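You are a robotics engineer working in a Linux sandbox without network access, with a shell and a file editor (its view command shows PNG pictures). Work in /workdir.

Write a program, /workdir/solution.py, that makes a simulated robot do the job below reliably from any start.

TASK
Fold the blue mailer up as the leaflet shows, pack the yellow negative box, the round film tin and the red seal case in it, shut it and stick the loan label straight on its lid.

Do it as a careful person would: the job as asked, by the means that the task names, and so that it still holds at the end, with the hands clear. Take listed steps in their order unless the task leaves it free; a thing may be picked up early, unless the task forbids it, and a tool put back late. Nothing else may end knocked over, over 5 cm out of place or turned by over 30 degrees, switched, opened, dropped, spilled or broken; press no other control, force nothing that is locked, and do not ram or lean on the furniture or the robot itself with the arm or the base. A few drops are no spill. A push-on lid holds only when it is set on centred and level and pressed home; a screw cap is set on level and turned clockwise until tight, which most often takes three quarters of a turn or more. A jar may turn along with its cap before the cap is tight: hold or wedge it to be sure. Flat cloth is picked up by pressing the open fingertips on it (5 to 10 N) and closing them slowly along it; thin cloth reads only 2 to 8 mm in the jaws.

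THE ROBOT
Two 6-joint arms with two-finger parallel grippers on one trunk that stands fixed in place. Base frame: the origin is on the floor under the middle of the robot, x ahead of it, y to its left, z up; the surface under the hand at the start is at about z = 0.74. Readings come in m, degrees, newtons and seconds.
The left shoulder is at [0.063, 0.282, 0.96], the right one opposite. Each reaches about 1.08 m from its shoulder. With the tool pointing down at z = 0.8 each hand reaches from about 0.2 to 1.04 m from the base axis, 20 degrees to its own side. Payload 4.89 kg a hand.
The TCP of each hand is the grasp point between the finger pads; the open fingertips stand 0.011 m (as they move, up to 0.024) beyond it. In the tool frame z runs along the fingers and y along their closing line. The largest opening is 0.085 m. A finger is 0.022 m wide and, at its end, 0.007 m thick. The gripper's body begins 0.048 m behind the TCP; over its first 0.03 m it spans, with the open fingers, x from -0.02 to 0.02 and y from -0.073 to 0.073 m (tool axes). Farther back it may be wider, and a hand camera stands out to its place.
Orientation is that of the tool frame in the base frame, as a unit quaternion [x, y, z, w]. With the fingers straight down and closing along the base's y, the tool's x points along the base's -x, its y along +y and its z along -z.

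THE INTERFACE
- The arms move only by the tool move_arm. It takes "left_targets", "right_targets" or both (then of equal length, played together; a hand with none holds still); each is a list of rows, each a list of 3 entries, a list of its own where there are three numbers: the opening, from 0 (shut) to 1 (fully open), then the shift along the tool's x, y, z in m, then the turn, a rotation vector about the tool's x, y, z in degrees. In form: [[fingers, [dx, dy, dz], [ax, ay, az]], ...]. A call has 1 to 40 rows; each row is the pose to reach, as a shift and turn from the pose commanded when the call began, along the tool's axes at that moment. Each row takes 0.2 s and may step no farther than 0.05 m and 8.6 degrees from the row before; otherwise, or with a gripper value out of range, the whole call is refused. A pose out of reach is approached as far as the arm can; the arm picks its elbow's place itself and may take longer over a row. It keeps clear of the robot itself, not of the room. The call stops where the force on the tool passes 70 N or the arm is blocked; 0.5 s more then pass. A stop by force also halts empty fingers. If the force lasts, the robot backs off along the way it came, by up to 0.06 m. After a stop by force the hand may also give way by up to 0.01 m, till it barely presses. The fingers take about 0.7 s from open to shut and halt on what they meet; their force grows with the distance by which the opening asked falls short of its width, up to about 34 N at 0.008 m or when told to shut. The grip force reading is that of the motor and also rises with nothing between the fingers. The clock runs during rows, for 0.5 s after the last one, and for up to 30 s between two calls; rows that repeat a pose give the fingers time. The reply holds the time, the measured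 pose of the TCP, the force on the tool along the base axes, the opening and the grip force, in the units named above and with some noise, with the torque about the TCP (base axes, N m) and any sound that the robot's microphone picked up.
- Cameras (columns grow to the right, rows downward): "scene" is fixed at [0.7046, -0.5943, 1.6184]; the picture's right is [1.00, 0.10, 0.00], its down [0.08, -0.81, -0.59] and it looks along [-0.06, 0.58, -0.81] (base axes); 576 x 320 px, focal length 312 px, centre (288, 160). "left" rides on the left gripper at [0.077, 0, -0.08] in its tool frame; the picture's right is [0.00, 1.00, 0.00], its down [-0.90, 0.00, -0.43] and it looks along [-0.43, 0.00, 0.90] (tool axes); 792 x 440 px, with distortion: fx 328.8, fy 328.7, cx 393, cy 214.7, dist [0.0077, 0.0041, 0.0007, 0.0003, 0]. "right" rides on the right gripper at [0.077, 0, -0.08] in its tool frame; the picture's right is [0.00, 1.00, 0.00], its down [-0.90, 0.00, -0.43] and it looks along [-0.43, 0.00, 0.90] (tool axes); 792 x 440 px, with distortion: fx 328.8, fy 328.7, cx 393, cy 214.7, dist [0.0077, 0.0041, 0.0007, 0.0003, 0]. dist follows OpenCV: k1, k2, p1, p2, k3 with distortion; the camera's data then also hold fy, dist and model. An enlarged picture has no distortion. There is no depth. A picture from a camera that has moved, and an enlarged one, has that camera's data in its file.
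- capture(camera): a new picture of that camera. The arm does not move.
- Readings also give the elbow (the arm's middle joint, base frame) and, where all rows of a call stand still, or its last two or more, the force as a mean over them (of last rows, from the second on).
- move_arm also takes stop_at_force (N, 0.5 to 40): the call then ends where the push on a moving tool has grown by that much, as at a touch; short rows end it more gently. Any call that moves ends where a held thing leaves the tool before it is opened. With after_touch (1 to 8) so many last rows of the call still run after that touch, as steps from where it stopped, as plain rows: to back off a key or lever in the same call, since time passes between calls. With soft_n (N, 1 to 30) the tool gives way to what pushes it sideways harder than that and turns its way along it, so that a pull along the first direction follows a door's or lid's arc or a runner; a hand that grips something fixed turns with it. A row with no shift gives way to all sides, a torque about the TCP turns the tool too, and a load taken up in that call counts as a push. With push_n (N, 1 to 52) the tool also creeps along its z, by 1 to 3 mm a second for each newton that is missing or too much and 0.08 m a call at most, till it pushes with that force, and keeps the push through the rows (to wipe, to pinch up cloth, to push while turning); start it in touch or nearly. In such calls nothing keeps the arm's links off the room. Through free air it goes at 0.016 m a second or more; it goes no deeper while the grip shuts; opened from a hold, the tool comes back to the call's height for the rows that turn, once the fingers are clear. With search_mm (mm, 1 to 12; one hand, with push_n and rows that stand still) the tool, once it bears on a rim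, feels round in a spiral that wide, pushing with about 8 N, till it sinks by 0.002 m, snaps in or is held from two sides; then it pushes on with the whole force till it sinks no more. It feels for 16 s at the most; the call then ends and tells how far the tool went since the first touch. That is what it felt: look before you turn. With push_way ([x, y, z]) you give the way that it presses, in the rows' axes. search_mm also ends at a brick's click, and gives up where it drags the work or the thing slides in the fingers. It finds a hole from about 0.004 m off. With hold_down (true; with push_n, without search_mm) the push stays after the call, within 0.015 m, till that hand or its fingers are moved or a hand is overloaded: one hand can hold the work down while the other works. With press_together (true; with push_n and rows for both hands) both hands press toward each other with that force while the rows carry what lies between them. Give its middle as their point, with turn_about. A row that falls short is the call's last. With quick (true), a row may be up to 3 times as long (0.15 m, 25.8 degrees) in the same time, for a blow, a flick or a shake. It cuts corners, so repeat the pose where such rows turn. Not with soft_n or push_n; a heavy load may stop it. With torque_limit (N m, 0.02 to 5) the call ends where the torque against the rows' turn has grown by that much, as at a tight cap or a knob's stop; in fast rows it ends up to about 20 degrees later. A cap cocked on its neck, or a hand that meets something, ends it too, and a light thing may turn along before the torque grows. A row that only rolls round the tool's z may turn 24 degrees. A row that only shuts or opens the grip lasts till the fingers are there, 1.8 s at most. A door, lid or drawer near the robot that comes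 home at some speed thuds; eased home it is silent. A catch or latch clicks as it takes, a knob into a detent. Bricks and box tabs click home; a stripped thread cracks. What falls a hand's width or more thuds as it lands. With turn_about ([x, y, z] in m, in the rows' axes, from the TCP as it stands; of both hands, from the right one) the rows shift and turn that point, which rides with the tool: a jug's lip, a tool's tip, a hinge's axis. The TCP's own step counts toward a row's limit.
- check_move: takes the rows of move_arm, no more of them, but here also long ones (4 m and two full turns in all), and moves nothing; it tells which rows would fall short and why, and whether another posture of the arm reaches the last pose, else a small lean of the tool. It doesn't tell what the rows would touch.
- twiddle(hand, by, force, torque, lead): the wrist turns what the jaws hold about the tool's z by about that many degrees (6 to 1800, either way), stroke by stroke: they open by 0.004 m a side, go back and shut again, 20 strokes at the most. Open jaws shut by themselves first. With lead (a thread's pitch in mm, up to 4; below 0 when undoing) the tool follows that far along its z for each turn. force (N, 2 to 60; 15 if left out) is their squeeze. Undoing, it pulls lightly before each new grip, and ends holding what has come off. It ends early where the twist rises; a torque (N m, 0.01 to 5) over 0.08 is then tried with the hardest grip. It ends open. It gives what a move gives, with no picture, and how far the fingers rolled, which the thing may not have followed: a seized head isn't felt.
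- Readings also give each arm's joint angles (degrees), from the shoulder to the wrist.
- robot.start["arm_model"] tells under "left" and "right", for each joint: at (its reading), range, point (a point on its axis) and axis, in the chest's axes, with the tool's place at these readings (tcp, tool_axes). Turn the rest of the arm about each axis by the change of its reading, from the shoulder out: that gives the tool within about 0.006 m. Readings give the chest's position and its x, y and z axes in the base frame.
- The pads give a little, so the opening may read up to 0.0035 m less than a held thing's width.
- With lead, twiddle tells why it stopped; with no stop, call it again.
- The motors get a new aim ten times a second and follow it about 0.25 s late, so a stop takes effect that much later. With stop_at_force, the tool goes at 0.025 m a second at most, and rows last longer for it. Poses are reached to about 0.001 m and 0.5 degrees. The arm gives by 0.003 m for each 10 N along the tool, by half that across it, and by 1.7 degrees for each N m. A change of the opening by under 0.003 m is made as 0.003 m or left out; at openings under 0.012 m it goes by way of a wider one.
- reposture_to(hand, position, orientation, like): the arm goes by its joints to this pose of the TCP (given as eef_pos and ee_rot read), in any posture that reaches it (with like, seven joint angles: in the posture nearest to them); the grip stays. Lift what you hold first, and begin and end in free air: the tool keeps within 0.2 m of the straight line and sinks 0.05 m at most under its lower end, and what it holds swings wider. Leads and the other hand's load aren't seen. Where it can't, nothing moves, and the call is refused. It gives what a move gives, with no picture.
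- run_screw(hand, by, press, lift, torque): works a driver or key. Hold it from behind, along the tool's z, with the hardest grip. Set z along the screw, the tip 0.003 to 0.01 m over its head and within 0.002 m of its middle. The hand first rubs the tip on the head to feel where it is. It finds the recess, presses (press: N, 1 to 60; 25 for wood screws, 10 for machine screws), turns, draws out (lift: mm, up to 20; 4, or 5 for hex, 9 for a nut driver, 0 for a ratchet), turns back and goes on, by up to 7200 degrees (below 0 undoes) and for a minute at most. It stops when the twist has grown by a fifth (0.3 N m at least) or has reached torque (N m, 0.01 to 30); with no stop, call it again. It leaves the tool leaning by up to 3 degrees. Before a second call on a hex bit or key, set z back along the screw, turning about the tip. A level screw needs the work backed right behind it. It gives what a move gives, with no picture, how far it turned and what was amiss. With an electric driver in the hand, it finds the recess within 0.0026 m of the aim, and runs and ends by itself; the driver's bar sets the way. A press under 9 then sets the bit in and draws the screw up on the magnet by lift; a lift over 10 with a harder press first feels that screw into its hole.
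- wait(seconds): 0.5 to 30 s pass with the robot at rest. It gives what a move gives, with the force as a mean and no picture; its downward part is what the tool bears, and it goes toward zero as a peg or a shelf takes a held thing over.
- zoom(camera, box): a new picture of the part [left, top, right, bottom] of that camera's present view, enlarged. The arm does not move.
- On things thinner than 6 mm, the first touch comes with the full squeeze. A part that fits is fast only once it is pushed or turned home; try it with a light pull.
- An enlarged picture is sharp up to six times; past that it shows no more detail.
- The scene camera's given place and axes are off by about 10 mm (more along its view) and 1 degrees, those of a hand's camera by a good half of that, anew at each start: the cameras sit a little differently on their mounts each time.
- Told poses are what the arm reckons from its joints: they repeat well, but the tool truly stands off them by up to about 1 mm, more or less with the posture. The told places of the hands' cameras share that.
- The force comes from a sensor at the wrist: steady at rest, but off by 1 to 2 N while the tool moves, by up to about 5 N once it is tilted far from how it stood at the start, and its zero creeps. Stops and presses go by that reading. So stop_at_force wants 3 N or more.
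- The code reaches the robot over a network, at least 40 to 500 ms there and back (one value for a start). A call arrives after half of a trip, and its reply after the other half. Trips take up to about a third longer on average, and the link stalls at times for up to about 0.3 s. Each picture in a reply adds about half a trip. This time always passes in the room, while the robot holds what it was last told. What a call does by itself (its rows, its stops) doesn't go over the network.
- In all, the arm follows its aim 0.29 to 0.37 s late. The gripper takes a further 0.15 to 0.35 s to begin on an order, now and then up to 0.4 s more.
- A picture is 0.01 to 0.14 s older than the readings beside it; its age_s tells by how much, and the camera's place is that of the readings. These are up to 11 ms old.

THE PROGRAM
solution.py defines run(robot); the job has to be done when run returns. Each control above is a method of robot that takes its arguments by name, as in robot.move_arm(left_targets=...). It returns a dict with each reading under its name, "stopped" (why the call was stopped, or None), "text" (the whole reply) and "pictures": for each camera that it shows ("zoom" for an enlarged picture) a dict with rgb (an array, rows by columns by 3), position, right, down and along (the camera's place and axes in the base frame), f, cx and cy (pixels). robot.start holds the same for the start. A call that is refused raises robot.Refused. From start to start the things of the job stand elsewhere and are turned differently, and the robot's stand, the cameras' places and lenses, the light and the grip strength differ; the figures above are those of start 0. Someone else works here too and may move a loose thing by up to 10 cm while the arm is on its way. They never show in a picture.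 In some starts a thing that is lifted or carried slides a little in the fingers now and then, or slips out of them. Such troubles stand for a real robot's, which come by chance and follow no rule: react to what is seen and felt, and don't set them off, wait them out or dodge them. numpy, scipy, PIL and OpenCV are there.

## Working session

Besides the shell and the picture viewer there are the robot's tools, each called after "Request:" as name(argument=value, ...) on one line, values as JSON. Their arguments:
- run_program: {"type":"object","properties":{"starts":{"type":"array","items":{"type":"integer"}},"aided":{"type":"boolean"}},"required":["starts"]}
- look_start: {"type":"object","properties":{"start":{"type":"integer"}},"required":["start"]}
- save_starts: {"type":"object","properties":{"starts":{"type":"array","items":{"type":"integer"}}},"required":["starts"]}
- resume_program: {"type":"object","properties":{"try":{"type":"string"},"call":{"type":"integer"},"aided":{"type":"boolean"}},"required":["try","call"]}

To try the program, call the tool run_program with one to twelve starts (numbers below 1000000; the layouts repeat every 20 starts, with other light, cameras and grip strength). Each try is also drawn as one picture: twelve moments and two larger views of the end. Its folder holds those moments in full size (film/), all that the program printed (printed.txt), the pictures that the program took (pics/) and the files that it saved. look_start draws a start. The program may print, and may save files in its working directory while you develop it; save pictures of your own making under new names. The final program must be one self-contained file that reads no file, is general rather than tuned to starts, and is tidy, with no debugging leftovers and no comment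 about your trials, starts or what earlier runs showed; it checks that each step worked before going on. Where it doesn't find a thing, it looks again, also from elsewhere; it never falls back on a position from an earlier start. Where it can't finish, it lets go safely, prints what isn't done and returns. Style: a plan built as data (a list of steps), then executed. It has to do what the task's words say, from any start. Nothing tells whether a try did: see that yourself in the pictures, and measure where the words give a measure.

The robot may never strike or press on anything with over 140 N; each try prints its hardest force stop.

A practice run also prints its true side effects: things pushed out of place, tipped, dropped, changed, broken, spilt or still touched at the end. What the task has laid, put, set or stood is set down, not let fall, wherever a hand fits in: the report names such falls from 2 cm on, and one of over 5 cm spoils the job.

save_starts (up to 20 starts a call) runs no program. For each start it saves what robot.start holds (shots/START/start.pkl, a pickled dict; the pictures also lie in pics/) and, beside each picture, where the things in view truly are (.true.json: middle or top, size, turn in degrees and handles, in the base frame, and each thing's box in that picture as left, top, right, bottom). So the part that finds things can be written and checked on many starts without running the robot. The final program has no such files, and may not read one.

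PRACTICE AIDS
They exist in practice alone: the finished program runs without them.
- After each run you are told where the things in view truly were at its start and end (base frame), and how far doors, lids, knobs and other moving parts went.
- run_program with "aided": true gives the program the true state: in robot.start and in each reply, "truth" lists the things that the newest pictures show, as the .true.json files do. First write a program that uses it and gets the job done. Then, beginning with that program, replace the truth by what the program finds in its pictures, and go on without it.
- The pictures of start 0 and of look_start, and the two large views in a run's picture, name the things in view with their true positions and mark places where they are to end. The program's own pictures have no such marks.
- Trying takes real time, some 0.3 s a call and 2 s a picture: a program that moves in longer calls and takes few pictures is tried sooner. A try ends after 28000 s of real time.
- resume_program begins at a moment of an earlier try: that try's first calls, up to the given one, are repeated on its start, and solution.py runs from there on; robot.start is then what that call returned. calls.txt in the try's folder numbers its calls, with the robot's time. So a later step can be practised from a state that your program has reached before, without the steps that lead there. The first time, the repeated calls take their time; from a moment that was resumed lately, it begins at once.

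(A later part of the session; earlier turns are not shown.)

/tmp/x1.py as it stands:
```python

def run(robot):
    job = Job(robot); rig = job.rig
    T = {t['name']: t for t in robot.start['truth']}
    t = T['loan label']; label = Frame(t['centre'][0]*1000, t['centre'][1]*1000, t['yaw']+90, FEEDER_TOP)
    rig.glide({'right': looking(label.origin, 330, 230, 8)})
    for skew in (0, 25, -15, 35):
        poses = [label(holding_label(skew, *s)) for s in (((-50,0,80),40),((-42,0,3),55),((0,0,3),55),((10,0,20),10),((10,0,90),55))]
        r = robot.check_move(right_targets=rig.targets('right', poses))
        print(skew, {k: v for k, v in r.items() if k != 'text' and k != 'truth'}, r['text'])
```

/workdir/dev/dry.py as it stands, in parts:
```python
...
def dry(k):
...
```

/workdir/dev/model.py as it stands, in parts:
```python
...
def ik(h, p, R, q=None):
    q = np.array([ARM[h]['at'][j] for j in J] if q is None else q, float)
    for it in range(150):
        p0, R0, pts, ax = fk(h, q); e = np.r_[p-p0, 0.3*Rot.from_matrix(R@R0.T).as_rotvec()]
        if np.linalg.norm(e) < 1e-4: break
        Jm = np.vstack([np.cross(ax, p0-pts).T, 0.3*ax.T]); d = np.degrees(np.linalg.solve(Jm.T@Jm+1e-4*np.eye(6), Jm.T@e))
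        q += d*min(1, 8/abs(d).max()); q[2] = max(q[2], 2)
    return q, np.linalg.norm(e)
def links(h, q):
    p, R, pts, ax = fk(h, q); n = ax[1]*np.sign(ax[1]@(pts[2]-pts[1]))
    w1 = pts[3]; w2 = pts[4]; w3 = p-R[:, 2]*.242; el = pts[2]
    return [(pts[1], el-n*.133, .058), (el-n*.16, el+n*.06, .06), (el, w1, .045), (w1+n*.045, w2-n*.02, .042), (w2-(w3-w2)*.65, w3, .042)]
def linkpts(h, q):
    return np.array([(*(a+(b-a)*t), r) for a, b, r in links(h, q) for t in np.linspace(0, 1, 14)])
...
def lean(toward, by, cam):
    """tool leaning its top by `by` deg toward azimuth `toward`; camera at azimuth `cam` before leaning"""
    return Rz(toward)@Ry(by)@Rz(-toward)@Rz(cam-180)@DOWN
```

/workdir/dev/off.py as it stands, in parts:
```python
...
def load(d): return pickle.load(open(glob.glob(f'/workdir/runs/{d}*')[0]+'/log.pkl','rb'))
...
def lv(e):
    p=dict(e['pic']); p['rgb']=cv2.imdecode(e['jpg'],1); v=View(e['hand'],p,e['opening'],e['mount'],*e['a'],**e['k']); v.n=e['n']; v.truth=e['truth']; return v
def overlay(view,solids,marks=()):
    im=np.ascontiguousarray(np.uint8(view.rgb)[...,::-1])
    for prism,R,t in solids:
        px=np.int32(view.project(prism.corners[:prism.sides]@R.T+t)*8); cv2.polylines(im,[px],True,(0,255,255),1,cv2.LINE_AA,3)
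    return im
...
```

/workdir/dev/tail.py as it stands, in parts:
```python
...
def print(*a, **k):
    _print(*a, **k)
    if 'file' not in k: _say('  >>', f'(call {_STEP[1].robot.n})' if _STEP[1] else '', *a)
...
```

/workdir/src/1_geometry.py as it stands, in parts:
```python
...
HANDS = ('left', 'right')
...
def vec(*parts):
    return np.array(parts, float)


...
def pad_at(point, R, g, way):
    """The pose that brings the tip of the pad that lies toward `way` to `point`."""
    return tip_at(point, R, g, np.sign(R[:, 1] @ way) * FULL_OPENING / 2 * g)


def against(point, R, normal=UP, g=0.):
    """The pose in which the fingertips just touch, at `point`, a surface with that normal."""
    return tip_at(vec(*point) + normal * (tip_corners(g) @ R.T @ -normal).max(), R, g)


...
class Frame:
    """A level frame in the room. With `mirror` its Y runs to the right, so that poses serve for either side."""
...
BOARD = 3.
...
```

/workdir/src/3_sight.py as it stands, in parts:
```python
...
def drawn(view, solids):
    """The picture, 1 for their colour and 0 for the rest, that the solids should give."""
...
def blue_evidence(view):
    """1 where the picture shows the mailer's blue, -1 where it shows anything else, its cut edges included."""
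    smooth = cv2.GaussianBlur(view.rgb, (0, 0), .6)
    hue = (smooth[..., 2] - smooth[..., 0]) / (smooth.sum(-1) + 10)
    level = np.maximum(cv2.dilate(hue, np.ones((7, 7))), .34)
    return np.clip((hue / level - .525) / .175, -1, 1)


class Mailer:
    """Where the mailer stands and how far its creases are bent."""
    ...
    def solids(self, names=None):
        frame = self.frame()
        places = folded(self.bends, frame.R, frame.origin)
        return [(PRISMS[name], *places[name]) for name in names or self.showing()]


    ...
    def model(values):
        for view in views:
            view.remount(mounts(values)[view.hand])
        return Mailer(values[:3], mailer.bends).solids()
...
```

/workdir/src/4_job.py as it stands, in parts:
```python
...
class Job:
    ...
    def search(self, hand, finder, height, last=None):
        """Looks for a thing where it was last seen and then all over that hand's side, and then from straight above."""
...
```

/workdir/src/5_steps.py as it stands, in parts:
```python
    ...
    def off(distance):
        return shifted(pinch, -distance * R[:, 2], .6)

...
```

```bash
cd /workdir; ls runs | tail -8; for d in runs/053*; do echo == $d; grep -v '^  track' $d/log.txt | cut -c1-200; done; cat dev/off.py
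```

```text
051_start303
051_start315
052_start302
052_start310
053_start301
053_start302
053_start315
053_start316
== runs/053_start301
[0] call 0 t=0 find the mailer, the tray and the label
[1] call 17 t=23 fold the back wall up
[2] call 56 t=133 fold the front wall up
[3] call 78 t=199 fold the right ears in
[4] call 95 t=254 fold the left ears in
[5] call 112 t=312 stand the front and back walls upright
[6] call 131 t=367 roll the left wall in
  >> (call 144) Hitch in "roll the left wall in": the mailer has been moved
  >> (call 150) Hitch in "roll the left wall in": the mailer has been moved
  >> (call 156) Hitch in "roll the left wall in": the mailer has been moved
  >> (call 162) Hitch in "roll the left wall in": the mailer has been moved
  >> (call 166) Not done: roll the left wall in; roll the right wall in; pack the yellow negative box; slide the yellow negative box to its end; pack the round film tin; slide the round film tin to it
end call 166 t=438 cpu=53
== runs/053_start302
[0] call 0 t=0 find the mailer, the tray and the label
[1] call 17 t=27 fold the back wall up
  >> (call 38) Hitch in "fold the back wall up": the edge has slipped off the finger
[2] call 71 t=194 fold the front wall up
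[3] call 93 t=266 fold the right ears in
[4] call 121 t=349 fold the left ears in
[5] call 138 t=410 stand the front and back walls upright
[6] call 157 t=470 roll the left wall in
    call 191  ['heard: click, click'] {'left': [-1, 5, 38]} [9.5]
[7] call 197 t=571 roll the right wall in
    call 220  ['heard: click, click'] {'right': [-1, -3, 49]} [9.5]
[8] call 226 t=649 pack the yellow negative box
[9] call 248 t=698 slide the yellow negative box to its end
[10] call 256 t=720 pack the round film tin
[11] call 278 t=767 slide the round film tin to its end
[12] call 286 t=788 pack the red seal case
[13] call 308 t=836 fold the right wing in
[14] call 322 t=876 fold the left wing in
[15] call 336 t=916 fold the flap in
[16] call 350 t=956 shut the lid
[17] call 364 t=993 lay the label on the lid
[18] call 448 t=1128 press the label on
  >> (call 465) All done.
end call 465 t=1208 cpu=70
== runs/053_start315
[0] call 0 t=0 find the mailer, the tray and the label
[1] call 17 t=21 fold the back wall up
[2] call 45 t=111 fold the front wall up
[3] call 67 t=174 fold the right ears in
[4] call 84 t=229 fold the left ears in
[5] call 101 t=284 stand the front and back walls upright
[6] call 120 t=340 roll the left wall in
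    call 154  [] {'left': [-1, 4, 41]} [9.3]
    call 155  ['heard: click, click'] {'left': [-2, 4, 46]} [9.6]
[7] call 161 t=428 roll the right wall in
    call 182  [] {'right': [-4, -4, 43]} [9.3]
    call 183  ['heard: click, click'] {'right': [-5, -4, 49]} [9.6]
[8] call 189 t=500 pack the yellow negative box
[9] call 211 t=542 slide the yellow negative box to its end
[10] call 219 t=561 pack the round film tin
[11] call 241 t=600 slide the round film tin to its end
[12] call 249 t=618 pack the red seal case
    call 260 stopped in row 16 (left hand): the held thing left the tool; the commanded pose is now the measured one [] {'left': [0, -1, 0]} [36.9]
  >> (call 260) Hitch in "pack the red seal case": stopped in row 16 (left hand): the held thing left the tool; the commanded pose is now the measured one
  >> (call 282) Hitch in "pack the red seal case": the red seal case has slipped, or the mailer has been moved
[13] call 308 t=722 fold the right wing in
[14] call 322 t=758 fold the left wing in
[15] call 336 t=794 fold the flap in
[16] call 350 t=832 shut the lid
[17] call 364 t=865 lay the label on the lid
[18] call 433 t=953 press the label on
  >> (call 450) All done.
end call 450 t=1026 cpu=65
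== runs/053_start316
[0] call 0 t=0 find the mailer, the tray and the label
[1] call 17 t=28 fold the back wall up
    call 34 stopped in row 17 (right hand): the arm was blocked (upper arm on the other arm); the commanded pose is now the measured one [] {'right': [0, 1, 0]} [85.3]
  >> (call 34) Hitch in "fold the back wall up": stopped in row 17 (right hand): the arm was blocked (upper arm on the other arm); the commanded pose is now the measured one
    call 35 stopped in row 1 (left hand): the arm was blocked (hand on something outside); the commanded pose is now the measured one [] {'right': [1, 0, 0]} [84.8]
    call 36 left hand out of reach, approached as far as the arm can: row 1 (row 1: the arm would meet the other arm; short by 0.013 m and 0.0 degrees) [] {'left': [0, -2, 0]} [0.0]
    call 45 stopped in row 19 (right hand): the arm was blocked (upper arm on the other arm); the commanded pose is now the measured one [] {'right': [1, 1, 0]} [84.8]
  >> (call 45) Hitch in "fold the back wall up": stopped in row 19 (right hand): the arm was blocked (upper arm on the other arm); the commanded pose is now the measured one
    call 46 stopped in row 1 (left hand): the arm was blocked (hand on the other arm); the commanded pose is now the measured one [] {'right': [1, 1, 0]} [84.8]
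    call 47 left hand out of reach, approached as far as the arm can: row 1 (row 1: the arm would meet the other arm; short by 0.012 m and 0.0 degrees) [] {'left': [-1, -4, 4]} [0.0]
    call 56 stopped in row 19 (right hand): the arm was blocked (upper arm on the other arm); the commanded pose is now the measured one [] {'right': [0, 0, -1]} [85.3]
  >> (call 56) Hitch in "fold the back wall up": stopped in row 19 (right hand): the arm was blocked (upper arm on the other arm); the commanded pose is now the measured one
    call 57 stopped in row 1 (left hand): the arm was blocked (hand on something outside); the commanded pose is now the measured one [] {'right': [0, 0, 0]} [84.8]
    call 58 left hand out of reach, approached as far as the arm can: row 1 (row 1: the arm would meet the other arm; short by 0.012 m and 0.0 degrees) [] {'left': [0, -2, 0]} [0.0]
    call 67 right hand out of reach, approached as far as the arm can: row 18 (row 18: the arm would meet the other arm; short by 0.014 m and 0.0 degrees) [] {'right': [0, 0, 0]} [84.8]
  >> (call 67) Hitch in "fold the back wall up": right hand out of reach, approached as far as the arm can: row 18 (row 18: the arm would meet the other arm; short by 0.014 m and 0.0 degrees)
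    call 68 right hand out of reach, approached as far as the arm can: row 1 (row 1: the arm would meet the other arm; short by 0.009 m and 0.0 degrees) [] {'right': [0, 0, 0]} [84.8]
    call 69 left hand out of reach, approached as far as the arm can: row 1 (row 1: the arm would meet the other arm; short by 0.009 m and 0.0 degrees) [] {'left': [-1, -4, 28]} [0.0]
  >> (call 72) Not done: fold the back wall up; fold the front wall up; fold the right ears in; fold the left ears in; stand the front and back walls upright; roll the left wall in; roll the right wal
end call 72 t=146 cpu=22
import sys, glob, json, pickle, time
exec(''.join(open(f).read() for f in sorted(glob.glob('/workdir/src/[1-6]_*.py'))))
np.set_printoptions(precision=1,suppress=True,linewidth=200)
def load(d): return pickle.load(open(glob.glob(f'/workdir/runs/{d}*')[0]+'/log.pkl','rb'))
M6={'left': vec(4.3, 0.6, 0.8, 0.1, 0.6, 0.1), 'right': vec( -6.5,  -0.2, -18.1,   0.6,   0.3,   0.3)}
def pv(run,name,opening=1,holding=False,mounts=M6):
    f=glob.glob(f'/workdir/runs/{run}*/pics/{name}*.png')[0]; p=json.load(open(f[:-4]+'.json')); p['rgb']=cv2.imread(f)[...,::-1]
    hand='left' if 'left' in f else 'right'
    return View(hand,p,opening,mounts[hand],holding)
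def lv(e):
    p=dict(e['pic']); p['rgb']=cv2.imdecode(e['jpg'],1); v=View(e['hand'],p,e['opening'],e['mount'],*e['a'],**e['k']); v.n=e['n']; v.truth=e['truth']; return v
def overlay(view,solids,marks=()):
    im=np.ascontiguousarray(np.uint8(view.rgb)[...,::-1])
    for prism,R,t in solids:
        px=np.int32(view.project(prism.corners[:prism.sides]@R.T+t)*8); cv2.polylines(im,[px],True,(0,255,255),1,cv2.LINE_AA,3)
    return im
def fr(f): return f and (f.origin.round(1).tolist(),round(float(f.yaw),1))
```

```bash
cd /workdir; cat dev/dry.py; cat dev/model.py; cat dev/reach.py; nproc
```

```text
"""kinematic dry run of the whole plan on given layouts: reach, joint ranges, clearances"""
import sys, glob, json, pickle, time
sys.path.insert(0,'/workdir/dev')
import model as M
from scipy.spatial import cKDTree
exec(''.join(open(f).read() for f in sorted(glob.glob('/workdir/src/[1-6]_*.py'))))
np.set_printoptions(precision=0,suppress=True,linewidth=200)
def lay(k):
    T={}
    for f in glob.glob(f'/workdir/shots/{k}/pics/*.true.json'):
        for t in json.load(open(f))['things']: T[t['name']]=t
    return T
class Mock:
    class Refused(Exception): pass
    def __init__(s,k):
        s.start=pickle.load(open(f'/workdir/shots/{k}/start.pkl','rb')); s.r=dict(s.start); s.rows=[]; s.clock=0
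        s.P={h:(1000*np.array(s.r[h+'_eef_pos']),Rotation.from_quat(s.r[h+'_ee_rot']).as_matrix(),1.) for h in HANDS}
    def move_arm(s,**k):
        T={h:k[h+'_targets'] for h in HANDS if h+'_targets' in k}; n={len(v) for v in T.values()}; assert len(n)==1 and 1<=max(n)<=40
        P0=dict(s.P); s.clock+=.7
        for i in range(max(n)):
            d=0
            for h,v in T.items():
                g,dp,dr=v[i]; p,R,_=P0[h]; new=(p+R@dp*1000,R@Rotation.from_rotvec(dr,True).as_matrix(),g); assert 0<=g<=1,g
                d=max(d,np.linalg.norm(new[0]-s.P[h][0])); assert d<=50 and np.degrees(Rotation.from_matrix(s.P[h][1].T@new[1]).magnitude())<8.6
                s.P[h]=new
            s.clock+=max(.2,d/25*('stop_at_force' in k)); s.rows.append((STEP[0],dict(s.P),JOB[0].mailer,sys._getframe(1) and where()))
        for h in HANDS: s.r[h+'_eef_pos']=s.P[h][0]/1000; s.r[h+'_ee_rot']=Rotation.from_matrix(s.P[h][1]).as_quat(); s.r[h+'_width']=max(.003,s.P[h][2]*.085+.009*(.3<s.P[h][2]<.6))
        s.r.update(stopped=None,text='click'); return dict(s.r)
    def check_move(s,**k): return dict(text='ok')
    def wait(s,seconds): s.clock+=seconds; return dict(s.r)
def where():
    f=sys._getframe(2)
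    while f and (f.f_code.co_name in ('move_arm','play','go','glide','feel','rise','fingers','bear','_feel','hold','release','<dictcomp>')): f=f.f_back
    return f'{f.f_code.co_name}:{f.f_lineno}'
VERBOSE=1; PLACES=[]; STEP=[0]; JOB=[None]; W={}
def _feel(rig,hand,way,step=2,force=4,**how):
    rig.go({hand:shifted(rig.aim[hand],way*(1-6/np.linalg.norm(way)) if np.linalg.norm(way)>40 else way*.45)},step=step,limit=4); return rig.aim[hand]
Rig.feel=_feel; Rig.force=lambda rig,h: vec(rig.aim[h].p[2],0,0)
def _look(job,expected): job.park(); job.mailer=job.mailer.changed(expected); job.robot.clock+=2
Job.look=_look; Job.view=lambda *a,**k: None; Job.in_place=lambda *a: True
def track(v,b,e,*a,**k): return b,1.
def locate(views,look,around,radius,*a,**k):
    for it in ITEMS:
        if look is it.look and radius>40 : return Frame(*W[it.name][:3],around[2])
    if look is FELT: return Frame(*W['tray'],around[2])
    return Frame(*around[:2],0,around[2])
def locate_label(views,around,radius): return Frame(*W['label'],around[2])
def find_blank(views): return Mailer(W['box'],{n:0. for n in PANELS if n!='floor'})
def calibrate(views,m): return m,{h:np.zeros(6) for h in HANDS},1.
def packed(job,item,*a): return W['in'].get(item.name)
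def label_on_lid(job,views): return vec(0,0,0)
def setup(k):
    T=lay(k); c=lambda n:np.array(T[n]['centre'][:2])*1000
    W['box']=(*c('blue mailer'),T['blue mailer']['yaw']+90); W['label']=(*c('loan label'),T['loan label']['yaw']+90); W['in']={}
    n=next(n for n in ('pine loan tray','round film tin') if n in T) if 'pine loan tray' in T or 'round film tin' in T else None
    if n: W['tray']=(*c(n),T[n]['yaw'])
    else:
        n=next(n for n in ('red seal case','yellow negative box') if n in T); y=T[n]['yaw']; W['tray']=(*(c(n)+(81 if n[0]=='r' else -81)*vec(cos(y+90),sin(y+90))),y)
    F=Frame(*W['tray'])
    for it,y in zip(ITEMS,(80,0,-81)): W[it.name]=(*F(vec(0,y,0))[:2],wrap(F.yaw,180))
def dry(k):
    setup(k); robot=Mock(k); job=JOB[0]=Job(robot); times=[]
    for i,step in enumerate(PLAN):
        STEP[0]=i; t=robot.clock
        if step.room: make_room(job,[step.room]+[o.room for o in PLAN[i+1:] if o.room][:3])
        if VERBOSE and step.room and (PLACES==[] or abs(PLACES[-1][1]-job.mailer.place).max()>0): PLACES.append((i,job.mailer.place,lacks(job,job.mailer.place[None],step.room)[:,0]))
        step.do(job); job.look(step.expected); times.append(round(robot.clock-t))
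        for it in ITEMS:
            if step.name.startswith('pack the '+it.name): W['in'][it.name]=vec(*it.spot,0)
    return robot,job,times
def spare(h,P):
    p,R,_=P; w=p-242*R[:,2]-vec(60,420 if h=='left' else -420,960); sg=-1 if h=='left' else 1
    r=math.sqrt(max(1,w[0]**2+w[1]**2-134**2)); a=math.atan2(w[1],w[0])-sg*math.atan2(134,r); u=vec(math.cos(a),math.sin(a),0); n=vec(-u[1],u[0],0)
    e=np.cross(R[:,2],n); e/=np.linalg.norm(e)
    return 827-np.linalg.norm(r*u+w[2]*UP-100*e)
RANGE=np.array([M.ARM['left']['range'][j] for j in M.J],float)
if __name__=='__main__':
  for k in map(int,sys.argv[1:]):
    robot,job,times=dry(k); print(k,'time',round(robot.clock),' '.join('%d:%s'%(i,p)+('!%d=%.0f'%(l.argmax(),l.max()) if l.max()>0 else '') for i,p,l in PLACES)); PLACES.clear()
    q={h:None for h in HANDS}; bad={}; last={}; C={}; L={}
    def note(key,val):
        bad[key]=min(bad.get(key,1e9),val)
    for step,P,m,w in robot.rows:
        for h in HANDS:
            if last.get(h) is P[h]: continue
            last[h]=P[h]; sp=spare(h,P[h])
            if sp<12: note((step,w,h[0],'spare'),sp)
            if sp<9: continue
            old=q[h]; q[h],e=M.ik(h,P[h][0]/1000,P[h][1],q[h])
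            if e>1e-3: note((step,w,h[0],'reach'),-e*1000)
            if old is not None and abs(q[h]-old).max()>25: note((step,w,h[0],'jump'),-abs(q[h]-old).max())
            rg=np.array([M.ARM[h]['range'][j] for j in M.J],float); mg=np.minimum(q[h]-rg[:,0],rg[:,1]-q[h])
            if mg.min()<5: note((step,w,h[0],'joint%d'%(mg.argmin()+1)),mg.min())
            pts,pad=M.hand(P[h]); lk=M.linkpts(h,q[h])*1000; C[h]=np.vstack([np.c_[pts[::4],0*pts[::4,0]],lk]); L[h]=lk
            if job.tray and step>0:
              for nm,(fr,mid,half,ht) in zip(('tray','feeder'),job.obstacles()):
                if (nm=='tray' and w.split(':')[0] in('pick','set_down','let_go')) or (nm=='feeder' and w.startswith('peel')): continue
                l=fr.local(C[h][:,:3]); d=np.c_[abs(l[:,:2]-mid)-half,C[h][:,2]-TABLE-ht]; d=np.linalg.norm(d.clip(0),axis=1)+d.max(1).clip(None,0)-C[h][:,3]
                if d.min()<6: note((step,w,h[0],nm),d.min())
            z=(np.r_[pts[~pad,2],lk[14:,2]-lk[14:,3]]).min()-TABLE
            if z<8: note((step,w,h[0],'table'),z)
        a,b=C['left'],C['right']; hb=b[:,3]==0
        gap=min((cKDTree(b[hb,:3]).query(a[:,:3])[0]-a[:,3]).min(),(np.linalg.norm(a[:,None,:3]-L['right'][None,:,:3],axis=-1)-a[:,None,3]-L['right'][None,:,3]).min())
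        if gap<12: note((step,w,'','arms'),gap)
    print('   '+'; '.join('%d %s %s %s %.0f'%(*key,v) for key,v in bad.items()))
import math, pickle, numpy as np, cv2
from scipy.spatial.transform import Rotation as Rot
from scipy.spatial import cKDTree
DOWN = np.array([[-1., 0, 0], [0, 1, 0], [0, 0, -1]])
def Rz(d): return Rot.from_euler('z', d, degrees=True).as_matrix()
def Ry(d): return Rot.from_euler('y', d, degrees=True).as_matrix()
def Rx(d): return Rot.from_euler('x', d, degrees=True).as_matrix()
def tiplen(g): return float(np.interp(g, [0, .25, .5, .75, 1], [23.6, 23.6, 22, 17.6, 10.6]))
def sym(p): return p+[(x, -y) for x, y in p[::-1]]
PAN = {'base': (None, None, None, sym([(-61.5, 108.3), (61.5, 108.3)])),
 'front': ('base', (-61.5, 0), (-1, 0), sym([(-124.3, 105), (-61.5, 105)])),
 'back': ('base', (61.5, 0), (1, 0), sym([(61.5, 105), (124.5, 105)])),
 'lid': ('back', (124.5, 0), (1, 0), sym([(124.5, 98), (244, 98)])),
 'flap': ('lid', (244, 0), (1, 0), sym([(244, 92), (282, 92), (295, 86), (300, 73)]))}
for n, s in (('L', 1), ('R', -1)):
    m = lambda p: [(x, s*y) for x, y in p]
    PAN[n+'fear'] = ('front', (0, s*104.7), (0, s), m([(-64, 104.7), (-64, 160), (-67, 162.7), (-107, 162.7), (-119.5, 138), (-122, 104.7)]))
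    PAN[n+'bear'] = ('back', (0, s*104.7), (0, s), m([(64, 104.7), (64, 160), (67, 162.7), (107, 162.7), (119.5, 138), (122, 104.7)]))
    PAN[n+'outer'] = ('base', (0, s*108.3), (0, s), m([(-62.5, 108.3), (-62.5, 171.4), (62.5, 171.4), (62.5, 108.3)]))
    PAN[n+'top'] = (n+'outer', (0, s*171.4), (0, s), m([(-58, 171.4), (-58, 178), (58, 178), (58, 171.4)]))
    PAN[n+'inner'] = (n+'top', (0, s*178), (0, s), m([(-58, 178), (-55.5, 240), (55.5, 240), (58, 178)]))
    PAN[n+'wing'] = ('lid', (0, s*97.3), (0, s), m([(127, 97.3), (129, 108), (140, 123), (157, 138), (178, 151), (218, 151), (237, 97.3)]))
def frames(A):
    F = {}
    for n, (par, o, d, poly) in PAN.items():
        if par is None: F[n] = (np.eye(3), np.zeros(3)); continue
        o = np.array([*o, 1.5]); R = Rot.from_rotvec(np.cross([*d, 0], [0, 0, 1])*math.radians(A.get(n, 0))).as_matrix()
        Rp, tp = F[par]; F[n] = (Rp@R, Rp@(o-R@o)+tp)
    return F
def polys(A):
    F = frames(A); return {n: np.array([(x, y, 1.5) for x, y in PAN[n][3]])@F[n][0].T+F[n][1] for n in PAN}
def polydist(P, poly):
    poly = np.array(poly, float); a = poly; b = np.roll(poly, -1, 0); e = b-a
    w = P[:, None, :2]-a; t = np.clip((w*e).sum(-1)/np.maximum((e*e).sum(-1), 1e-9), 0, 1)
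    d = np.linalg.norm(w-t[..., None]*e, axis=-1).min(1)
    cr = e[:, 0]*w[..., 1]-e[:, 1]*w[..., 0]
    inside = (cr >= 0).all(1) | (cr <= 0).all(1)
    return np.hypot(np.where(inside, 0, d), P[:, 2]-1.5)-1.5
def boxdist(P, A):
    F = frames(A); return {n: polydist((P-F[n][1])@F[n][0], PAN[n][3]) for n in PAN}
def prism(poly, hx, step=3):
    pts = []
    for a, b in zip(poly, poly[1:]+poly[:1]):
        n = max(1, int(math.dist(a, b)/step))
        for k in range(n):
            y, z = np.array(a)+(np.array(b)-a)*k/n
            pts += [(x, y, z) for x in np.linspace(-hx, hx, max(2, int(2*hx/step)+1))]
    return np.array(pts)
_H = {}
def handpts(g):
    """tool frame, mm; returns points and a flag for the pads"""
    g = round(g, 2)
    if g in _H: return _H[g]
    w = 42.5*g; L = tiplen(g); ky = np.interp(g, [0, .5, 1], [62, 67, 70]); kz = -np.interp(g, [0, .5, 1], [62, 76, 90])
    P, pad = [], []
    for s in (1, -1):
        p = prism([(s*w, L), (s*(w+4.5), L), (s*(w+10), L-6), (s*(w+10), L-37), (s*w, L-37)], 11, 2.5); P.append(p); pad += [True]*len(p)
        p = prism([(s*(w+10), L-37), (s*(w+31), L-45), (s*ky, kz), (s*36, -85), (s*8, -48), (s*(w+3), L-40)], 16, 4); P.append(p); pad += [False]*len(p)
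    q = [prism([(-20, -48), (20, -48), (40, -75), (38, -100), (-38, -100), (-40, -75)], 20, 6)]
    q.append(np.array([(38*math.cos(a), 38*math.sin(a), -z) for a in np.linspace(0, 6.283, 24) for z in range(100, 316, 10)]))
    q.append(prism([(-22, -83), (22, -83), (22, -120), (-22, -120)], 12, 6)+[-42, 0, 0])
    q.append(prism([(-22, -82), (22, -82), (22, -115), (-22, -115)], 17, 6)+[82, 0, 0])
    q.append(prism([(-15, -105), (15, -105), (15, -125), (-15, -125)], 14, 6)+[52, 0, 0])
    for p in q: P.append(p); pad += [False]*len(p)
    _H[g] = np.vstack(P), np.array(pad); return _H[g]
def place(tip, R, g=0, off=(0, 0)):
    return np.array(tip, float)-R@[off[0], off[1], tiplen(g)], R, g
def hand(pose):
    p, R, g = pose; P, pad = handpts(g); return P@R.T+p, pad
ARM = pickle.load(open('/workdir/shots/0/start.pkl', 'rb'))['arm_model']
J = [0, 1, 3, 4, 5, 6]
def fk(h, q):
    m = ARM[h]; R = np.eye(3); t = np.array([0, 0, .96]); pts = []; ax = []
    for j, a in zip(J, q):
        o = np.array(m['point'][j]); w = np.array(m['axis'][j]); w = w/np.linalg.norm(w)
        pts.append(R@o+t); ax.append(R@w)
        Rj = Rot.from_rotvec(w*math.radians(a-m['at'][j])).as_matrix(); t = R@(o-Rj@o)+t; R = R@Rj
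    return R@m['tcp']+t, R@np.array(m['tool_axes']).T, np.array(pts), np.array(ax)
def ik(h, p, R, q=None):
    q = np.array([ARM[h]['at'][j] for j in J] if q is None else q, float)
    for it in range(150):
        p0, R0, pts, ax = fk(h, q); e = np.r_[p-p0, 0.3*Rot.from_matrix(R@R0.T).as_rotvec()]
        if np.linalg.norm(e) < 1e-4: break
        Jm = np.vstack([np.cross(ax, p0-pts).T, 0.3*ax.T]); d = np.degrees(np.linalg.solve(Jm.T@Jm+1e-4*np.eye(6), Jm.T@e))
        q += d*min(1, 8/abs(d).max()); q[2] = max(q[2], 2)
    return q, np.linalg.norm(e)
def links(h, q):
    p, R, pts, ax = fk(h, q); n = ax[1]*np.sign(ax[1]@(pts[2]-pts[1]))
    w1 = pts[3]; w2 = pts[4]; w3 = p-R[:, 2]*.242; el = pts[2]
    return [(pts[1], el-n*.133, .058), (el-n*.16, el+n*.06, .06), (el, w1, .045), (w1+n*.045, w2-n*.02, .042), (w2-(w3-w2)*.65, w3, .042)]
def linkpts(h, q):
    return np.array([(*(a+(b-a)*t), r) for a, b, r in links(h, q) for t in np.linspace(0, 1, 14)])
def report(tag, A, c=(0.6, 0, 0), q0={}, **H):
    """clearances (mm): hand to panels (pads apart), table, other hand; joint angles"""
    out = [tag]; W = {}; Q = {}; Rw = Rz(c[2]); o = np.array([c[0], c[1], .74])
    for h, pose in H.items():
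        P, pad = hand(pose); D = boxdist(P, A)
        body = sorted((d[~pad].min(), n) for n, d in D.items())[:2]; pads = sorted((d[pad].min(), n) for n, d in D.items())[:2]
        q, e = ik(h, o+Rw@pose[0]/1000, Rw@pose[1], q0.get(h)); Q[h] = q; L = linkpts(h, q); L = np.c_[(L[:, :3]-o)@Rw*1000, L[:, 3]*1000]
        W[h] = np.vstack([np.c_[P, 0*P[:, 0]], L]); la = min((d-L[:, 3]).min() for d in boxdist(L[:, :3], A).values())
        f = lambda v: ' '.join('%s %.0f' % (n, d) for d, n in v)
        out.append('%s: pad[%s] body[%s] z %.0f arm %.0f q %s%s' % (h[0], f(pads), f(body), P[~pad, 2].min(), la, q.round().astype(int).tolist(), ' UNREACH %.3f' % e if e > 1e-3 else ''))
    if len(W) == 2:
        a, b = W['left'], W['right']; hb = b[:, 3] == 0
        d1 = (cKDTree(b[hb, :3]).query(a[:, :3])[0]-a[:, 3]).min()
        d2 = (np.linalg.norm(a[:, None, :3]-b[None, ~hb, :3], axis=-1)-a[:, None, 3]-b[None, ~hb, 3]).min()
        out.append('gap %.0f' % min(d1, d2))
    print(' | '.join(out)); return Q
def draw(A, H, S=1.3):
    ims = []
    for U, V, u0, v0 in (((1, 0, 0), (0, 0, -1), 170, 330), ((0, -1, 0), (0, 0, -1), 250, 330), ((0, -1, 0), (-1, 0, 0), 250, 200)):
        im = np.full((int(340*S), int(500*S) if u0 == 250 else int(420*S), 3), 255, np.uint8); pr = lambda P: np.int32(np.c_[P@U+u0, P@V+v0]*S)
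        for pose, col in zip(H, ((0, 0, 220), (0, 150, 0))):
            for u, v in pr(hand(pose)[0]): cv2.circle(im, (int(u), int(v)), 0, col)
        for P in polys(A).values(): cv2.polylines(im, [pr(P)], True, (255, 60, 0), 1)
        ims.append(im)
    return np.hstack(ims)
def lean(toward, by, cam):
    """tool leaning its top by `by` deg toward azimuth `toward`; camera at azimuth `cam` before leaning"""
    return Rz(toward)@Ry(by)@Rz(-toward)@Rz(cam-180)@DOWN
import sys
sys.argv=['x']
exec(open('/workdir/dev/dry.py').read().split("if __name__")[0])
import base64
REC=[]; _p=Rig.play
def play(rig,paths,*a,**k):
    w=where()
    for h,v in paths.items():
        for p in (v if isinstance(v,list) else [v]): REC.append((STEP[0],h,w,p))
    return _p(rig,paths,*a,**k)
Rig.play=play
out={}
for k,place in ((12,(505,5,-12)),(2,(513,-115,0)),(3,(513,45,12)),(19,(601,130,12)),(16,(593,-175,0)),(14,(560,-80,-10))):
    setup(k); robot=Mock(k); job=JOB[0]=Job(robot); REC.clear()
    for i,step in enumerate(PLAN):
        STEP[0]=i
        if i==1: job.mailer=Mailer(place,job.mailer.bends)
        if i==17: job.mailer=Mailer((max(572,place[0]),*place[1:]),job.mailer.bends)
        step.do(job); job.look(step.expected)
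        for it in ITEMS:
            if step.name.startswith('pack the '+it.name): W['in'][it.name]=vec(*it.spot,0)
    L={h:[] for h in HANDS}
    for s,h,w,p in REC:
        if s and (not L[h] or np.linalg.norm(L[h][-1][2][0]-p.p)>25 or np.trace(L[h][-1][2][1].T@p.R)<2.98): L[h].append((s,w,(p.p,p.R,p.g)))
    out[k]=place,L; print(k,{h:len(v) for h,v in L.items()})
open('/tmp/x1.py','w').write('''
import pickle,base64
def run(robot):
    OUT=pickle.loads(base64.b64decode(%r))
    job=Job(robot); rig=job.rig; T={t['name']:t for t in robot.start['truth']}; x=T['loan label']['centre'][0]
    for k in ((12,2) if x>.55 and x<.6 else (3,19) if x<.55 else (16,14)):
        place,L=OUT[k]
        rig.glide({'left':looking((620,330,TABLE),480,180,5),'right':looking((620,-330,TABLE),480,180,5)})
        for h in HANDS:
            l=L[h]
            while l:
                n=1; d=a=0; prev=rig.aim[h]
                for n,(s,w,p) in enumerate(l[:40]):
                    d+=np.linalg.norm(p[0]-prev[0]); a+=np.degrees(Rotation.from_matrix(prev[1].T@p[1]).magnitude()); prev=p
                    if d>3700 or a>650: n-=1; break
                part,l=l[:n+1],l[n+1:]
                t=robot.check_move(**{h+'_targets':rig.targets(h,[Pose(*p) for _,_,p in part])})['text']
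                if 'fall short' in t:
                    rows=[int(q) for q in re.findall(r'\\d+',t.split('(')[0])]
                    print(k,place,h,[part[q-1][:2] for q in rows],t.split('(')[1][:90])
'''%base64.b64encode(pickle.dumps(out)))
2
```

```bash
cd /workdir; cat > /tmp/a.py <<'E'
exec(open('/workdir/dev/off.py').read())
L=load('053_start301')
ims=[]
for e in L:
    if e['kind']=='view' and e['n'] in (144,):
        v=lv(e); m=Mailer(*e['state']['mailer'])
        exp=cv2.dilate(drawn(v,m.solids()),np.ones((41,41)))>0
        seen=(blue_evidence(v)>.5)&v.clear
        print(e['n'],e['hand'],(seen&~exp).sum(),seen.sum())
        im=overlay(v,m.solids()); im2=im.copy(); im2[seen&~exp]=(0,0,255)
        ims.append(np.vstack([im,im2]))
cv2.imwrite('/tmp/o.png',np.hstack(ims))
E
python3 /tmp/a.py
```

```text
144 right 14931 76592
```

View /tmp/o.png

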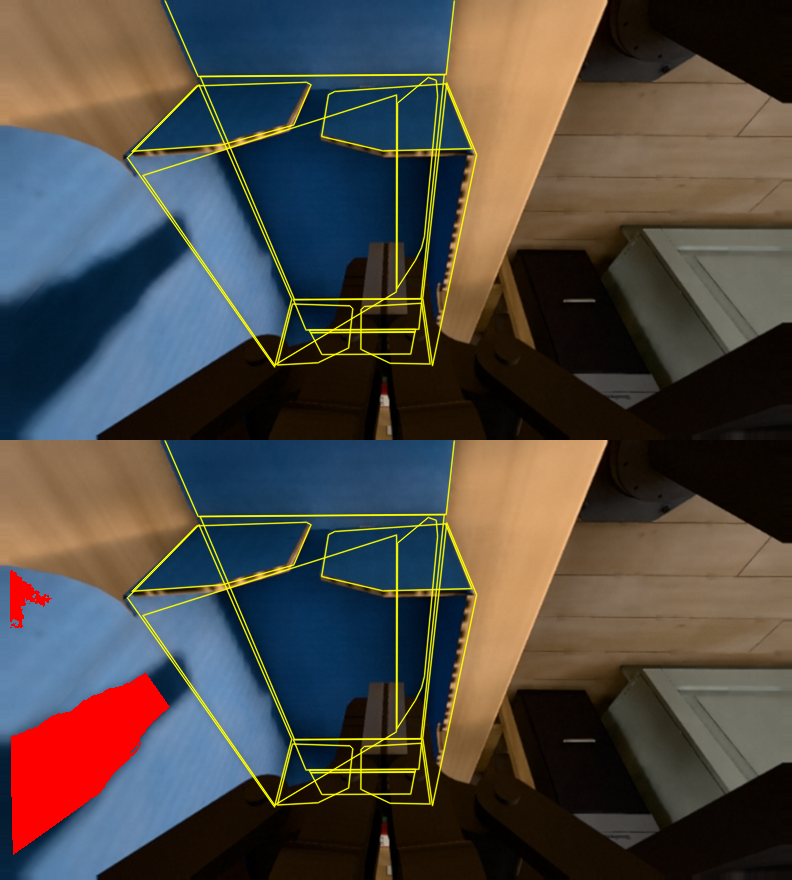

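```bash
cd /workdir; cat > /tmp/a.py <<'E'
exec(open('/workdir/dev/off.py').read())
sys.path.insert(0,'/workdir/dev'); import model as M
L=load('053_start316')
for e in L:
    if e['kind']=='play' and e['n'][1] in (34,45,67):
        print(e['text'][:1500]); print(e['mailer'][0])
        Q={}
        for h in HANDS:
            s=re.search(h+r'_joint angles: \[(.*?)\]',e['text']).group(1); q=np.array(eval(s))[M.J]; Q[h]=q
        lk={h:M.linkpts(h,Q[h])*1000 for h in HANDS}
        D=np.linalg.norm(lk['left'][:,None,:3]-lk['right'][None,:,:3],axis=-1)-lk['left'][:,None,3]-lk['right'][None,:,3]
        i,j=np.unravel_index(D.argmin(),D.shape); print('gap',D.min(),i//14,j//14,lk['left'][i],lk['right'][j])
        for h in HANDS: print(h,[(np.round(a*1000),np.round(b*1000)) for a,b,r in M.links(h,Q[h])])
E
python3 /tmp/a.py; ls runs/053_start316 runs/053_start316/film; python3 dev/dry.py 16
```

```text
clock: 66.8
left_eef_pos: [0.6057, -0.1304, 0.7654]
left_ee_rot: [0.656, 0.699, 0.176, 0.226]
left_wrist_force: [-0.5, -4.8, 6.1]
left_moment: [0.21, -0.13, 0.09]
left_width: 0.0
left_grasp_force: 18.5
left_joint angles: [41.1, 51.2, 0.0, 90.0, 169.2, 108.7, -50.0]
left_elbow: [0.3051, 0.197, 1.226]
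right_eef_pos: [0.9182, -0.1592, 0.8059]
right_ee_rot: [0.73, -0.683, -0.027, 0.021]
right_wrist_force: [0.3, 0.6, 0.0]
right_moment: [-0.07, 0.03, 0.01]
right_width: 0.0853
right_grasp_force: 0.2
right_joint angles: [8.1, 75.2, 0.0, 17.0, 88.4, 89.1, -85.8]
right_elbow: [0.466, -0.3551, 1.0689]
right hand out of reach, approached as far as the arm can: row 16 (row 16: the arm would meet the other arm; short by 0.012 m and 1.0 degrees)
right joints allow a turn about the tool's z of: [260.0, -90.0]
the right upper arm leant on something, up to 24 N
chest position: [0.0, 0.0002, 0.9599]
chest axes: [[1.0, 0.0, 0.0001], [0.0, 1.0, -0.0001], [-0.0001, 0.0001, 1.0]]
stops so far: 1
stopped in row 17 (right hand): the arm was blocked (upper arm on the other arm); the commanded pose is now the measured one
[ 657.9 -130.6    3.5]
gap 29.384487777516085 4 1 [ 473.2 -118.2  967.6   42. ] [ 443.3 -196.8 1068.5   60. ]
left [(array([-31., 316., 960.]), array([ 218.,   97., 1226.])), (array([ 200.,   76., 1226.]), array([ 344.,  242., 1226.])), (array([ 305.,  197., 1226.]), array([490.,  36., 921.])), (array([520.,  69., 921.]), array([393., -75., 921.])), (array([363., -22., 890.]), array([ 473., -118.,  968.]))]
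right [(array([  41., -283.,  960.]), array([ 447., -224., 1069.])), (array([ 443., -197., 1069.]), array([ 474., -415., 1069.])), (array([ 466., -355., 1069.]), array([ 854., -300., 1053.])), (array([ 860., -345., 1053.]), array([ 833., -154., 1053.])), (array([ 772., -183., 1058.]), array([ 934., -160., 1047.]))]
clock: 91.2
left_eef_pos: [0.606, -0.129, 0.7656]
left_ee_rot: [0.655, 0.699, 0.176, 0.226]
left_wrist_force: [-1.3, -1.9, 4.3]
left_moment: [0.27, -0.16, 0.14]
left_width: 0.0
left_grasp_force: 21.4
left_joint angles: [41.0, 51.1, 0.0, 90.1, 169.2, 108.7, -50.0]
left_elbow: [0.3048, 0.1979, 1.227]
right_eef_pos: [0.9166, -0.158, 0.8023]
right_ee_rot: [0.729, -0.684, -0.026, 0.024]
right_wrist_force: [0.8, 0.6, 0.3]
right_moment: [-0.07, 0.1, 0.02]
right_width: 0.0848
right_grasp_force: 0.1
right_joint angles: [8.2, 75.2, 0.0, 17.3, 88.5, 89.4, -85.4]
right_elbow: [0.4661, -0.3539, 1.068]
right hand out of reach, approached as far as the arm can: row 18 (row 18: the arm would meet the other arm; short by 0.012 m and 0.0 degrees)
right joints allow a turn about the tool's z of: [260.0, -90.0]
the right upper arm leant on something, up to 27 N
chest position: [0.0002, 0.0001, 0.96]
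chest axes: [[1.0, 0.0, 0.0], [0.0, 1.0, 0.0], [0.0, 0.0, 1.0]]
stops so far: 3
stopped in row 19 (right hand): the arm was blocked (upper arm on the other arm); the commanded pose is now the measured one
[ 658.5 -129.9    3.5]
gap 29.382444114726553 4 1 [ 473.8 -117.2  968.1   42. ] [ 442.9 -196.1 1068.5   60. ]
left [(array([-31., 316., 960.]), array([ 218.,   97., 1227.])), (array([ 200.,   77., 1227.]), array([ 344.,  243., 1227.])), (array([ 305.,  198., 1227.]), array([490.,  37., 921.])), (array([520.,  71., 921.]), array([394., -74., 921.])), (array([364., -22., 891.]), array([ 474., -117.,  968.]))]
right [(array([  40., -283.,  960.]), array([ 447., -223., 1069.])), (array([ 443., -196., 1069.]), array([ 474., -414., 1069.])), (array([ 466., -354., 1069.]), array([ 853., -299., 1051.])), (array([ 860., -343., 1051.]), array([ 832., -153., 1051.])), (array([ 771., -182., 1056.]), array([ 934., -159., 1044.]))]
clock: 140.4
left_eef_pos: [0.6076, -0.1298, 0.7649]
left_ee_rot: [0.656, 0.699, 0.171, 0.228]
left_wrist_force: [-0.2, -5.2, 29.1]
left_still pressing with: 30
left_moment: [0.45, -0.3, 0.18]
left_width: 0.0
left_grasp_force: 20.6
left_joint angles: [40.7, 51.3, 0.0, 89.9, 169.5, 108.0, -50.2]
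left_elbow: [0.3068, 0.198, 1.2262]
right_eef_pos: [0.9196, -0.1573, 0.8054]
right_ee_rot: [0.727, -0.686, -0.025, 0.02]
right_wrist_force: [0.3, 0.4, -0.5]
right_moment: [-0.05, 0.03, -0.01]
right_width: 0.0848
right_grasp_force: 0.0
right_joint angles: [8.2, 75.8, 0.0, 15.9, 88.1, 89.2, -85.1]
right_elbow: [0.467, -0.354, 1.0641]
right hand out of reach, approached as far as the arm can: row 18 (row 18: the arm would meet the other arm; short by 0.014 m and 0.0 degrees)
right joints allow a turn about the tool's z of: [260.0, -90.0]
the left wrist leant on something, up to 37 N
chest position: [-0.0005, -0.0, 0.9599]
chest axes: [[1.0, 0.0, 0.0006], [0.0, 1.0, 0.0], [-0.0006, 0.0, 1.0]]
hardest press of base, trunk or arm so far: 36 N
stops so far: 6
[ 659.8 -128.1    3.5]
gap 28.15614842422181 4 1 [ 477.1 -115.4  967.4   42. ] [ 444.  -196.  1064.2   60. ]
left [(array([-30., 315., 960.]), array([ 220.,   98., 1226.])), (array([ 203.,   77., 1226.]), array([ 346.,  244., 1226.])), (array([ 307.,  198., 1226.]), array([493.,  38., 920.])), (array([522.,  72., 920.]), array([397., -73., 920.])), (array([367., -21., 889.]), array([ 477., -115.,  967.]))]
right [(array([  40., -283.,  960.]), array([ 448., -223., 1064.])), (array([ 444., -196., 1064.]), array([ 475., -414., 1064.])), (array([ 467., -354., 1064.]), array([ 855., -298., 1053.])), (array([ 861., -343., 1053.]), array([ 834., -153., 1053.])), (array([ 772., -182., 1057.]), array([ 935., -159., 1046.]))]
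runs/053_start316:
calls.txt
film
film.png
log.pkl
log.txt
pics
printed.txt
solution.py

runs/053_start316/film:
00_0s.png
01_14s.png
02_28s.png
03_41s.png
04_55s.png
05_68s.png
06_79s.png
07_92s.png
08_103s.png
09_118s.png
10_135s.png
11_147s.png
16 time 885 1:[ 649. -130.    0.]
   
```

```bash
cd /workdir; python3 - <<'E'
s=open('dev/model.py').read()
s=s.replace("(w2-(w3-w2)*.65, w3, .042)]","(w2-(w3-w2)*.65, w3, .042), (w3, w3-R[:, 2]*.055, .042)]")
open('dev/model.py','w').write(s)
s=open('dev/dry.py').read()
s=s.replace("if gap<12: note","if gap<35: note")
open('dev/dry.py','w').write(s)
E
cat > /tmp/a.py <<'E'
exec(open('/workdir/dev/off.py').read())
sys.path.insert(0,'/workdir/dev'); import model as M
def gap(P):
    lk={}
    for h in HANDS:
        q,e=M.ik(h,P[h].p/1000,P[h].R); lk[h]=M.linkpts(h,q)*1000
    D=np.linalg.norm(lk['left'][:,None,:3]-lk['right'][None,:,:3],axis=-1)-lk['left'][:,None,3]-lk['right'][None,:,3]
    return D.min()
for toward,by in ((170,32),(155,34),(145,37),(135,40)):
    print(toward,by)
    for x in (560,600,630,660):
        row=[]
        for y,yaw in ((0,0),(-50,0),(-100,0),(-130,0),(-130,12),(-130,-12),(-170,0),(-170,-12)):
            F=Frame(x,y,yaw)
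            row.append(gap({'left':F(against((-40,0,BOARD),lean(toward,by,90))),'right':F(pad_at((308,-40,0),lean(0,4,270),1.,vec(1,0,0)))}))
        print('  ',x,np.round(row))
E
python3 /tmp/a.py; grep -n "def hold" -A12 src/2_rig.py | head -5
```

```text
170 32
   560 [108. 101.  96.  84.  29. 145.  66. 123.]
   600 [ 80.  69.  62.  60.   1. 127.  56. 118.]
   630 [ 70.  46.  34.  30. -48. 107.  26.  96.]
   660 [ 92.  50.  13.  -0. -50.  87. -10.  73.]
155 34
   560 [150. 139. 129. 124.  63. 186. 105. 166.]
   600 [125. 112. 100.  94.  28. 164.  88. 152.]
   630 [108.  91.  77.  70. -10. 147.  61. 134.]
   660 [127.  86.  52.  46. -22. 130.  33. 115.]
145 37
   560 [184. 172. 160. 154.  95. 216. 139. 201.]
   600 [158. 147. 134. 126.  58. 197. 117. 183.]
   630 [136. 124. 113. 104.  24. 181.  94. 167.]
   660 [152. 114.  81.  79.   2. 165.  69. 150.]
135 40
   560 [217. 206. 193. 185. 125. 247. 175. 234.]
   600 [189. 181. 168. 160.  90. 230. 149. 215.]
   630 [167. 155. 147. 140.  61. 215. 128. 201.]
   660 [176. 144. 113. 112.  32. 198. 104. 184.]
133:    def hold(self, pose, force=30, approach=(-25, 25, 90)):
134-        """The helper comes down on the mailer at `pose` and holds it there."""
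135-        self.way_out = [shifted(pose, 12 * UP), shifted(pose, vec(*approach))]
136-        self.glide(helper=self.way_out[1])
137-        self.job.confirm(self.helper)
```

View /workdir/runs/053_start316/film/05_68s.png

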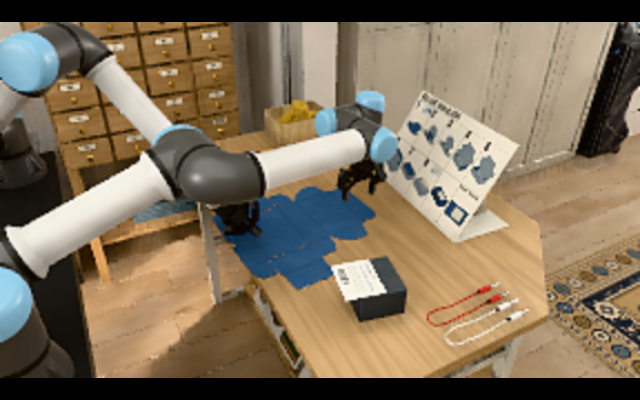

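```bash
cd /workdir; cat > /tmp/a.py <<'E'
exec(open('/workdir/dev/off.py').read())
L=load('053_start315')
ims=[]
for e in L:
    if e['kind']=='view' and 249<e['n']<300:
        v=lv(e); T={t['name']:t for t in e['truth'] or []}; r=T.get('red seal case')
        print(e['n'],e['hand'],r and (np.round(np.array(r['centre'])*1000),round(r['yaw']),r.get('tilt')))
        if e['n'] in (257,264,266,268,270,272,277,278,277,279): ims.append(cv2.putText(cv2.resize(np.uint8(v.rgb)[...,::-1],None,fx=.66,fy=.66),str(e['n']),(5,20),0,.7,(0,255,0),2))
    if e['kind']=='play' and 254<e['n'][1]<290: print('   play',e['n'],e['why'],np.round(e['measured']['left'][0]),re.search(r'left_width: (\S+)',e['text']).group(1))
while len(ims)%3: ims.append(ims[0]*0)
cv2.imwrite('/tmp/o.png',np.vstack([np.hstack(ims[k:k+3]) for k in range(0,len(ims),3)]))
E
python3 /tmp/a.py; cat runs/053_start315/printed.txt
```

```text
251 left (array([546., 279., 753.]), -92, 0)
253 left (array([546., 279., 753.]), -92, 0)
255 left (array([546., 279., 753.]), -92, 0)
   play (256, 256) None [548. 285. 800.] 0.0621
   play (257, 257) None [548. 286. 770.] 0.0621
   play (258, 258) None [548. 286. 770.] 0.0459
   play (259, 259) None [548. 286. 859.] 0.0459
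   play (260, 260) stopped in row 16 (left hand): the held thing left the tool; the commanded pose is now the measured one [641.  81. 856.] 0.0369
   play (261, 261) None [ 632.   80. 1015.] 0.0369
   play (262, 262) None [ 649.   78. 1085.] 0.0852
263 left (array([643., 135., 748.]), -20, 0)
264 right (array([643., 135., 748.]), -20, 0)
   play (265, 265) None [ 619.  284. 1088.] 0.0852
266 left (array([643., 135., 748.]), -20, 0)
   play (267, 267) None [644. 134. 988.] 0.0852
268 left (array([643., 135., 748.]), -20, 0)
   play (269, 269) None [638. 137. 859.] 0.0624
270 left (array([643., 135., 748.]), -20, 0)
   play (271, 271) None [636. 137. 801.] 0.0624
   play (272, 272) None [637. 138. 772.] 0.0624
   play (273, 273) None [637. 138. 772.] 0.0459
   play (274, 274) None [636. 138. 859.] 0.0459
   play (275, 275) None [651. -99. 857.] 0.0459
276 right (array([658., -99., 833.]), -1, 0)
277 left (array([658., -99., 833.]), -1, 0)
   play (278, 278) None [637. 138. 859.] 0.0459
   play (279, 279) None [637. 138. 845.] 0.0459
   play (280, 280) stopped in row 21 (left hand): the force on the tool changed by as much as was asked; the commanded pose now lies on the row's line, as far along as the tool got [637. 138. 772.] 0.0459
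   play (281, 281) None [637. 138. 772.] 0.0528
   play (282, 282) None [637. 138. 860.] 0.0528
   play (283, 283) None [ 629.  140. 1014.] 0.0528
   play (284, 284) None [ 649.   78. 1085.] 0.0849
285 left (array([643., 135., 748.]), -20, 0)
286 right (array([643., 135., 748.]), -20, 0)
   play (287, 287) None [ 619.  283. 1088.] 0.0849
288 left (array([643., 135., 748.]), -20, 0)
   play (289, 289) None [646. 134. 988.] 0.0849
290 left (array([643., 135., 748.]), -20, 0)
292 left (array([643., 135., 748.]), -20, 0)
298 right (array([659., -98., 834.]), 0, 1)
299 left (array([659., -98., 835.]), 0, 1)
Hitch in "pack the red seal case": stopped in row 16 (left hand): the held thing left the tool; the commanded pose is now the measured one
Hitch in "pack the red seal case": the red seal case has slipped, or the mailer has been moved
All done.
```

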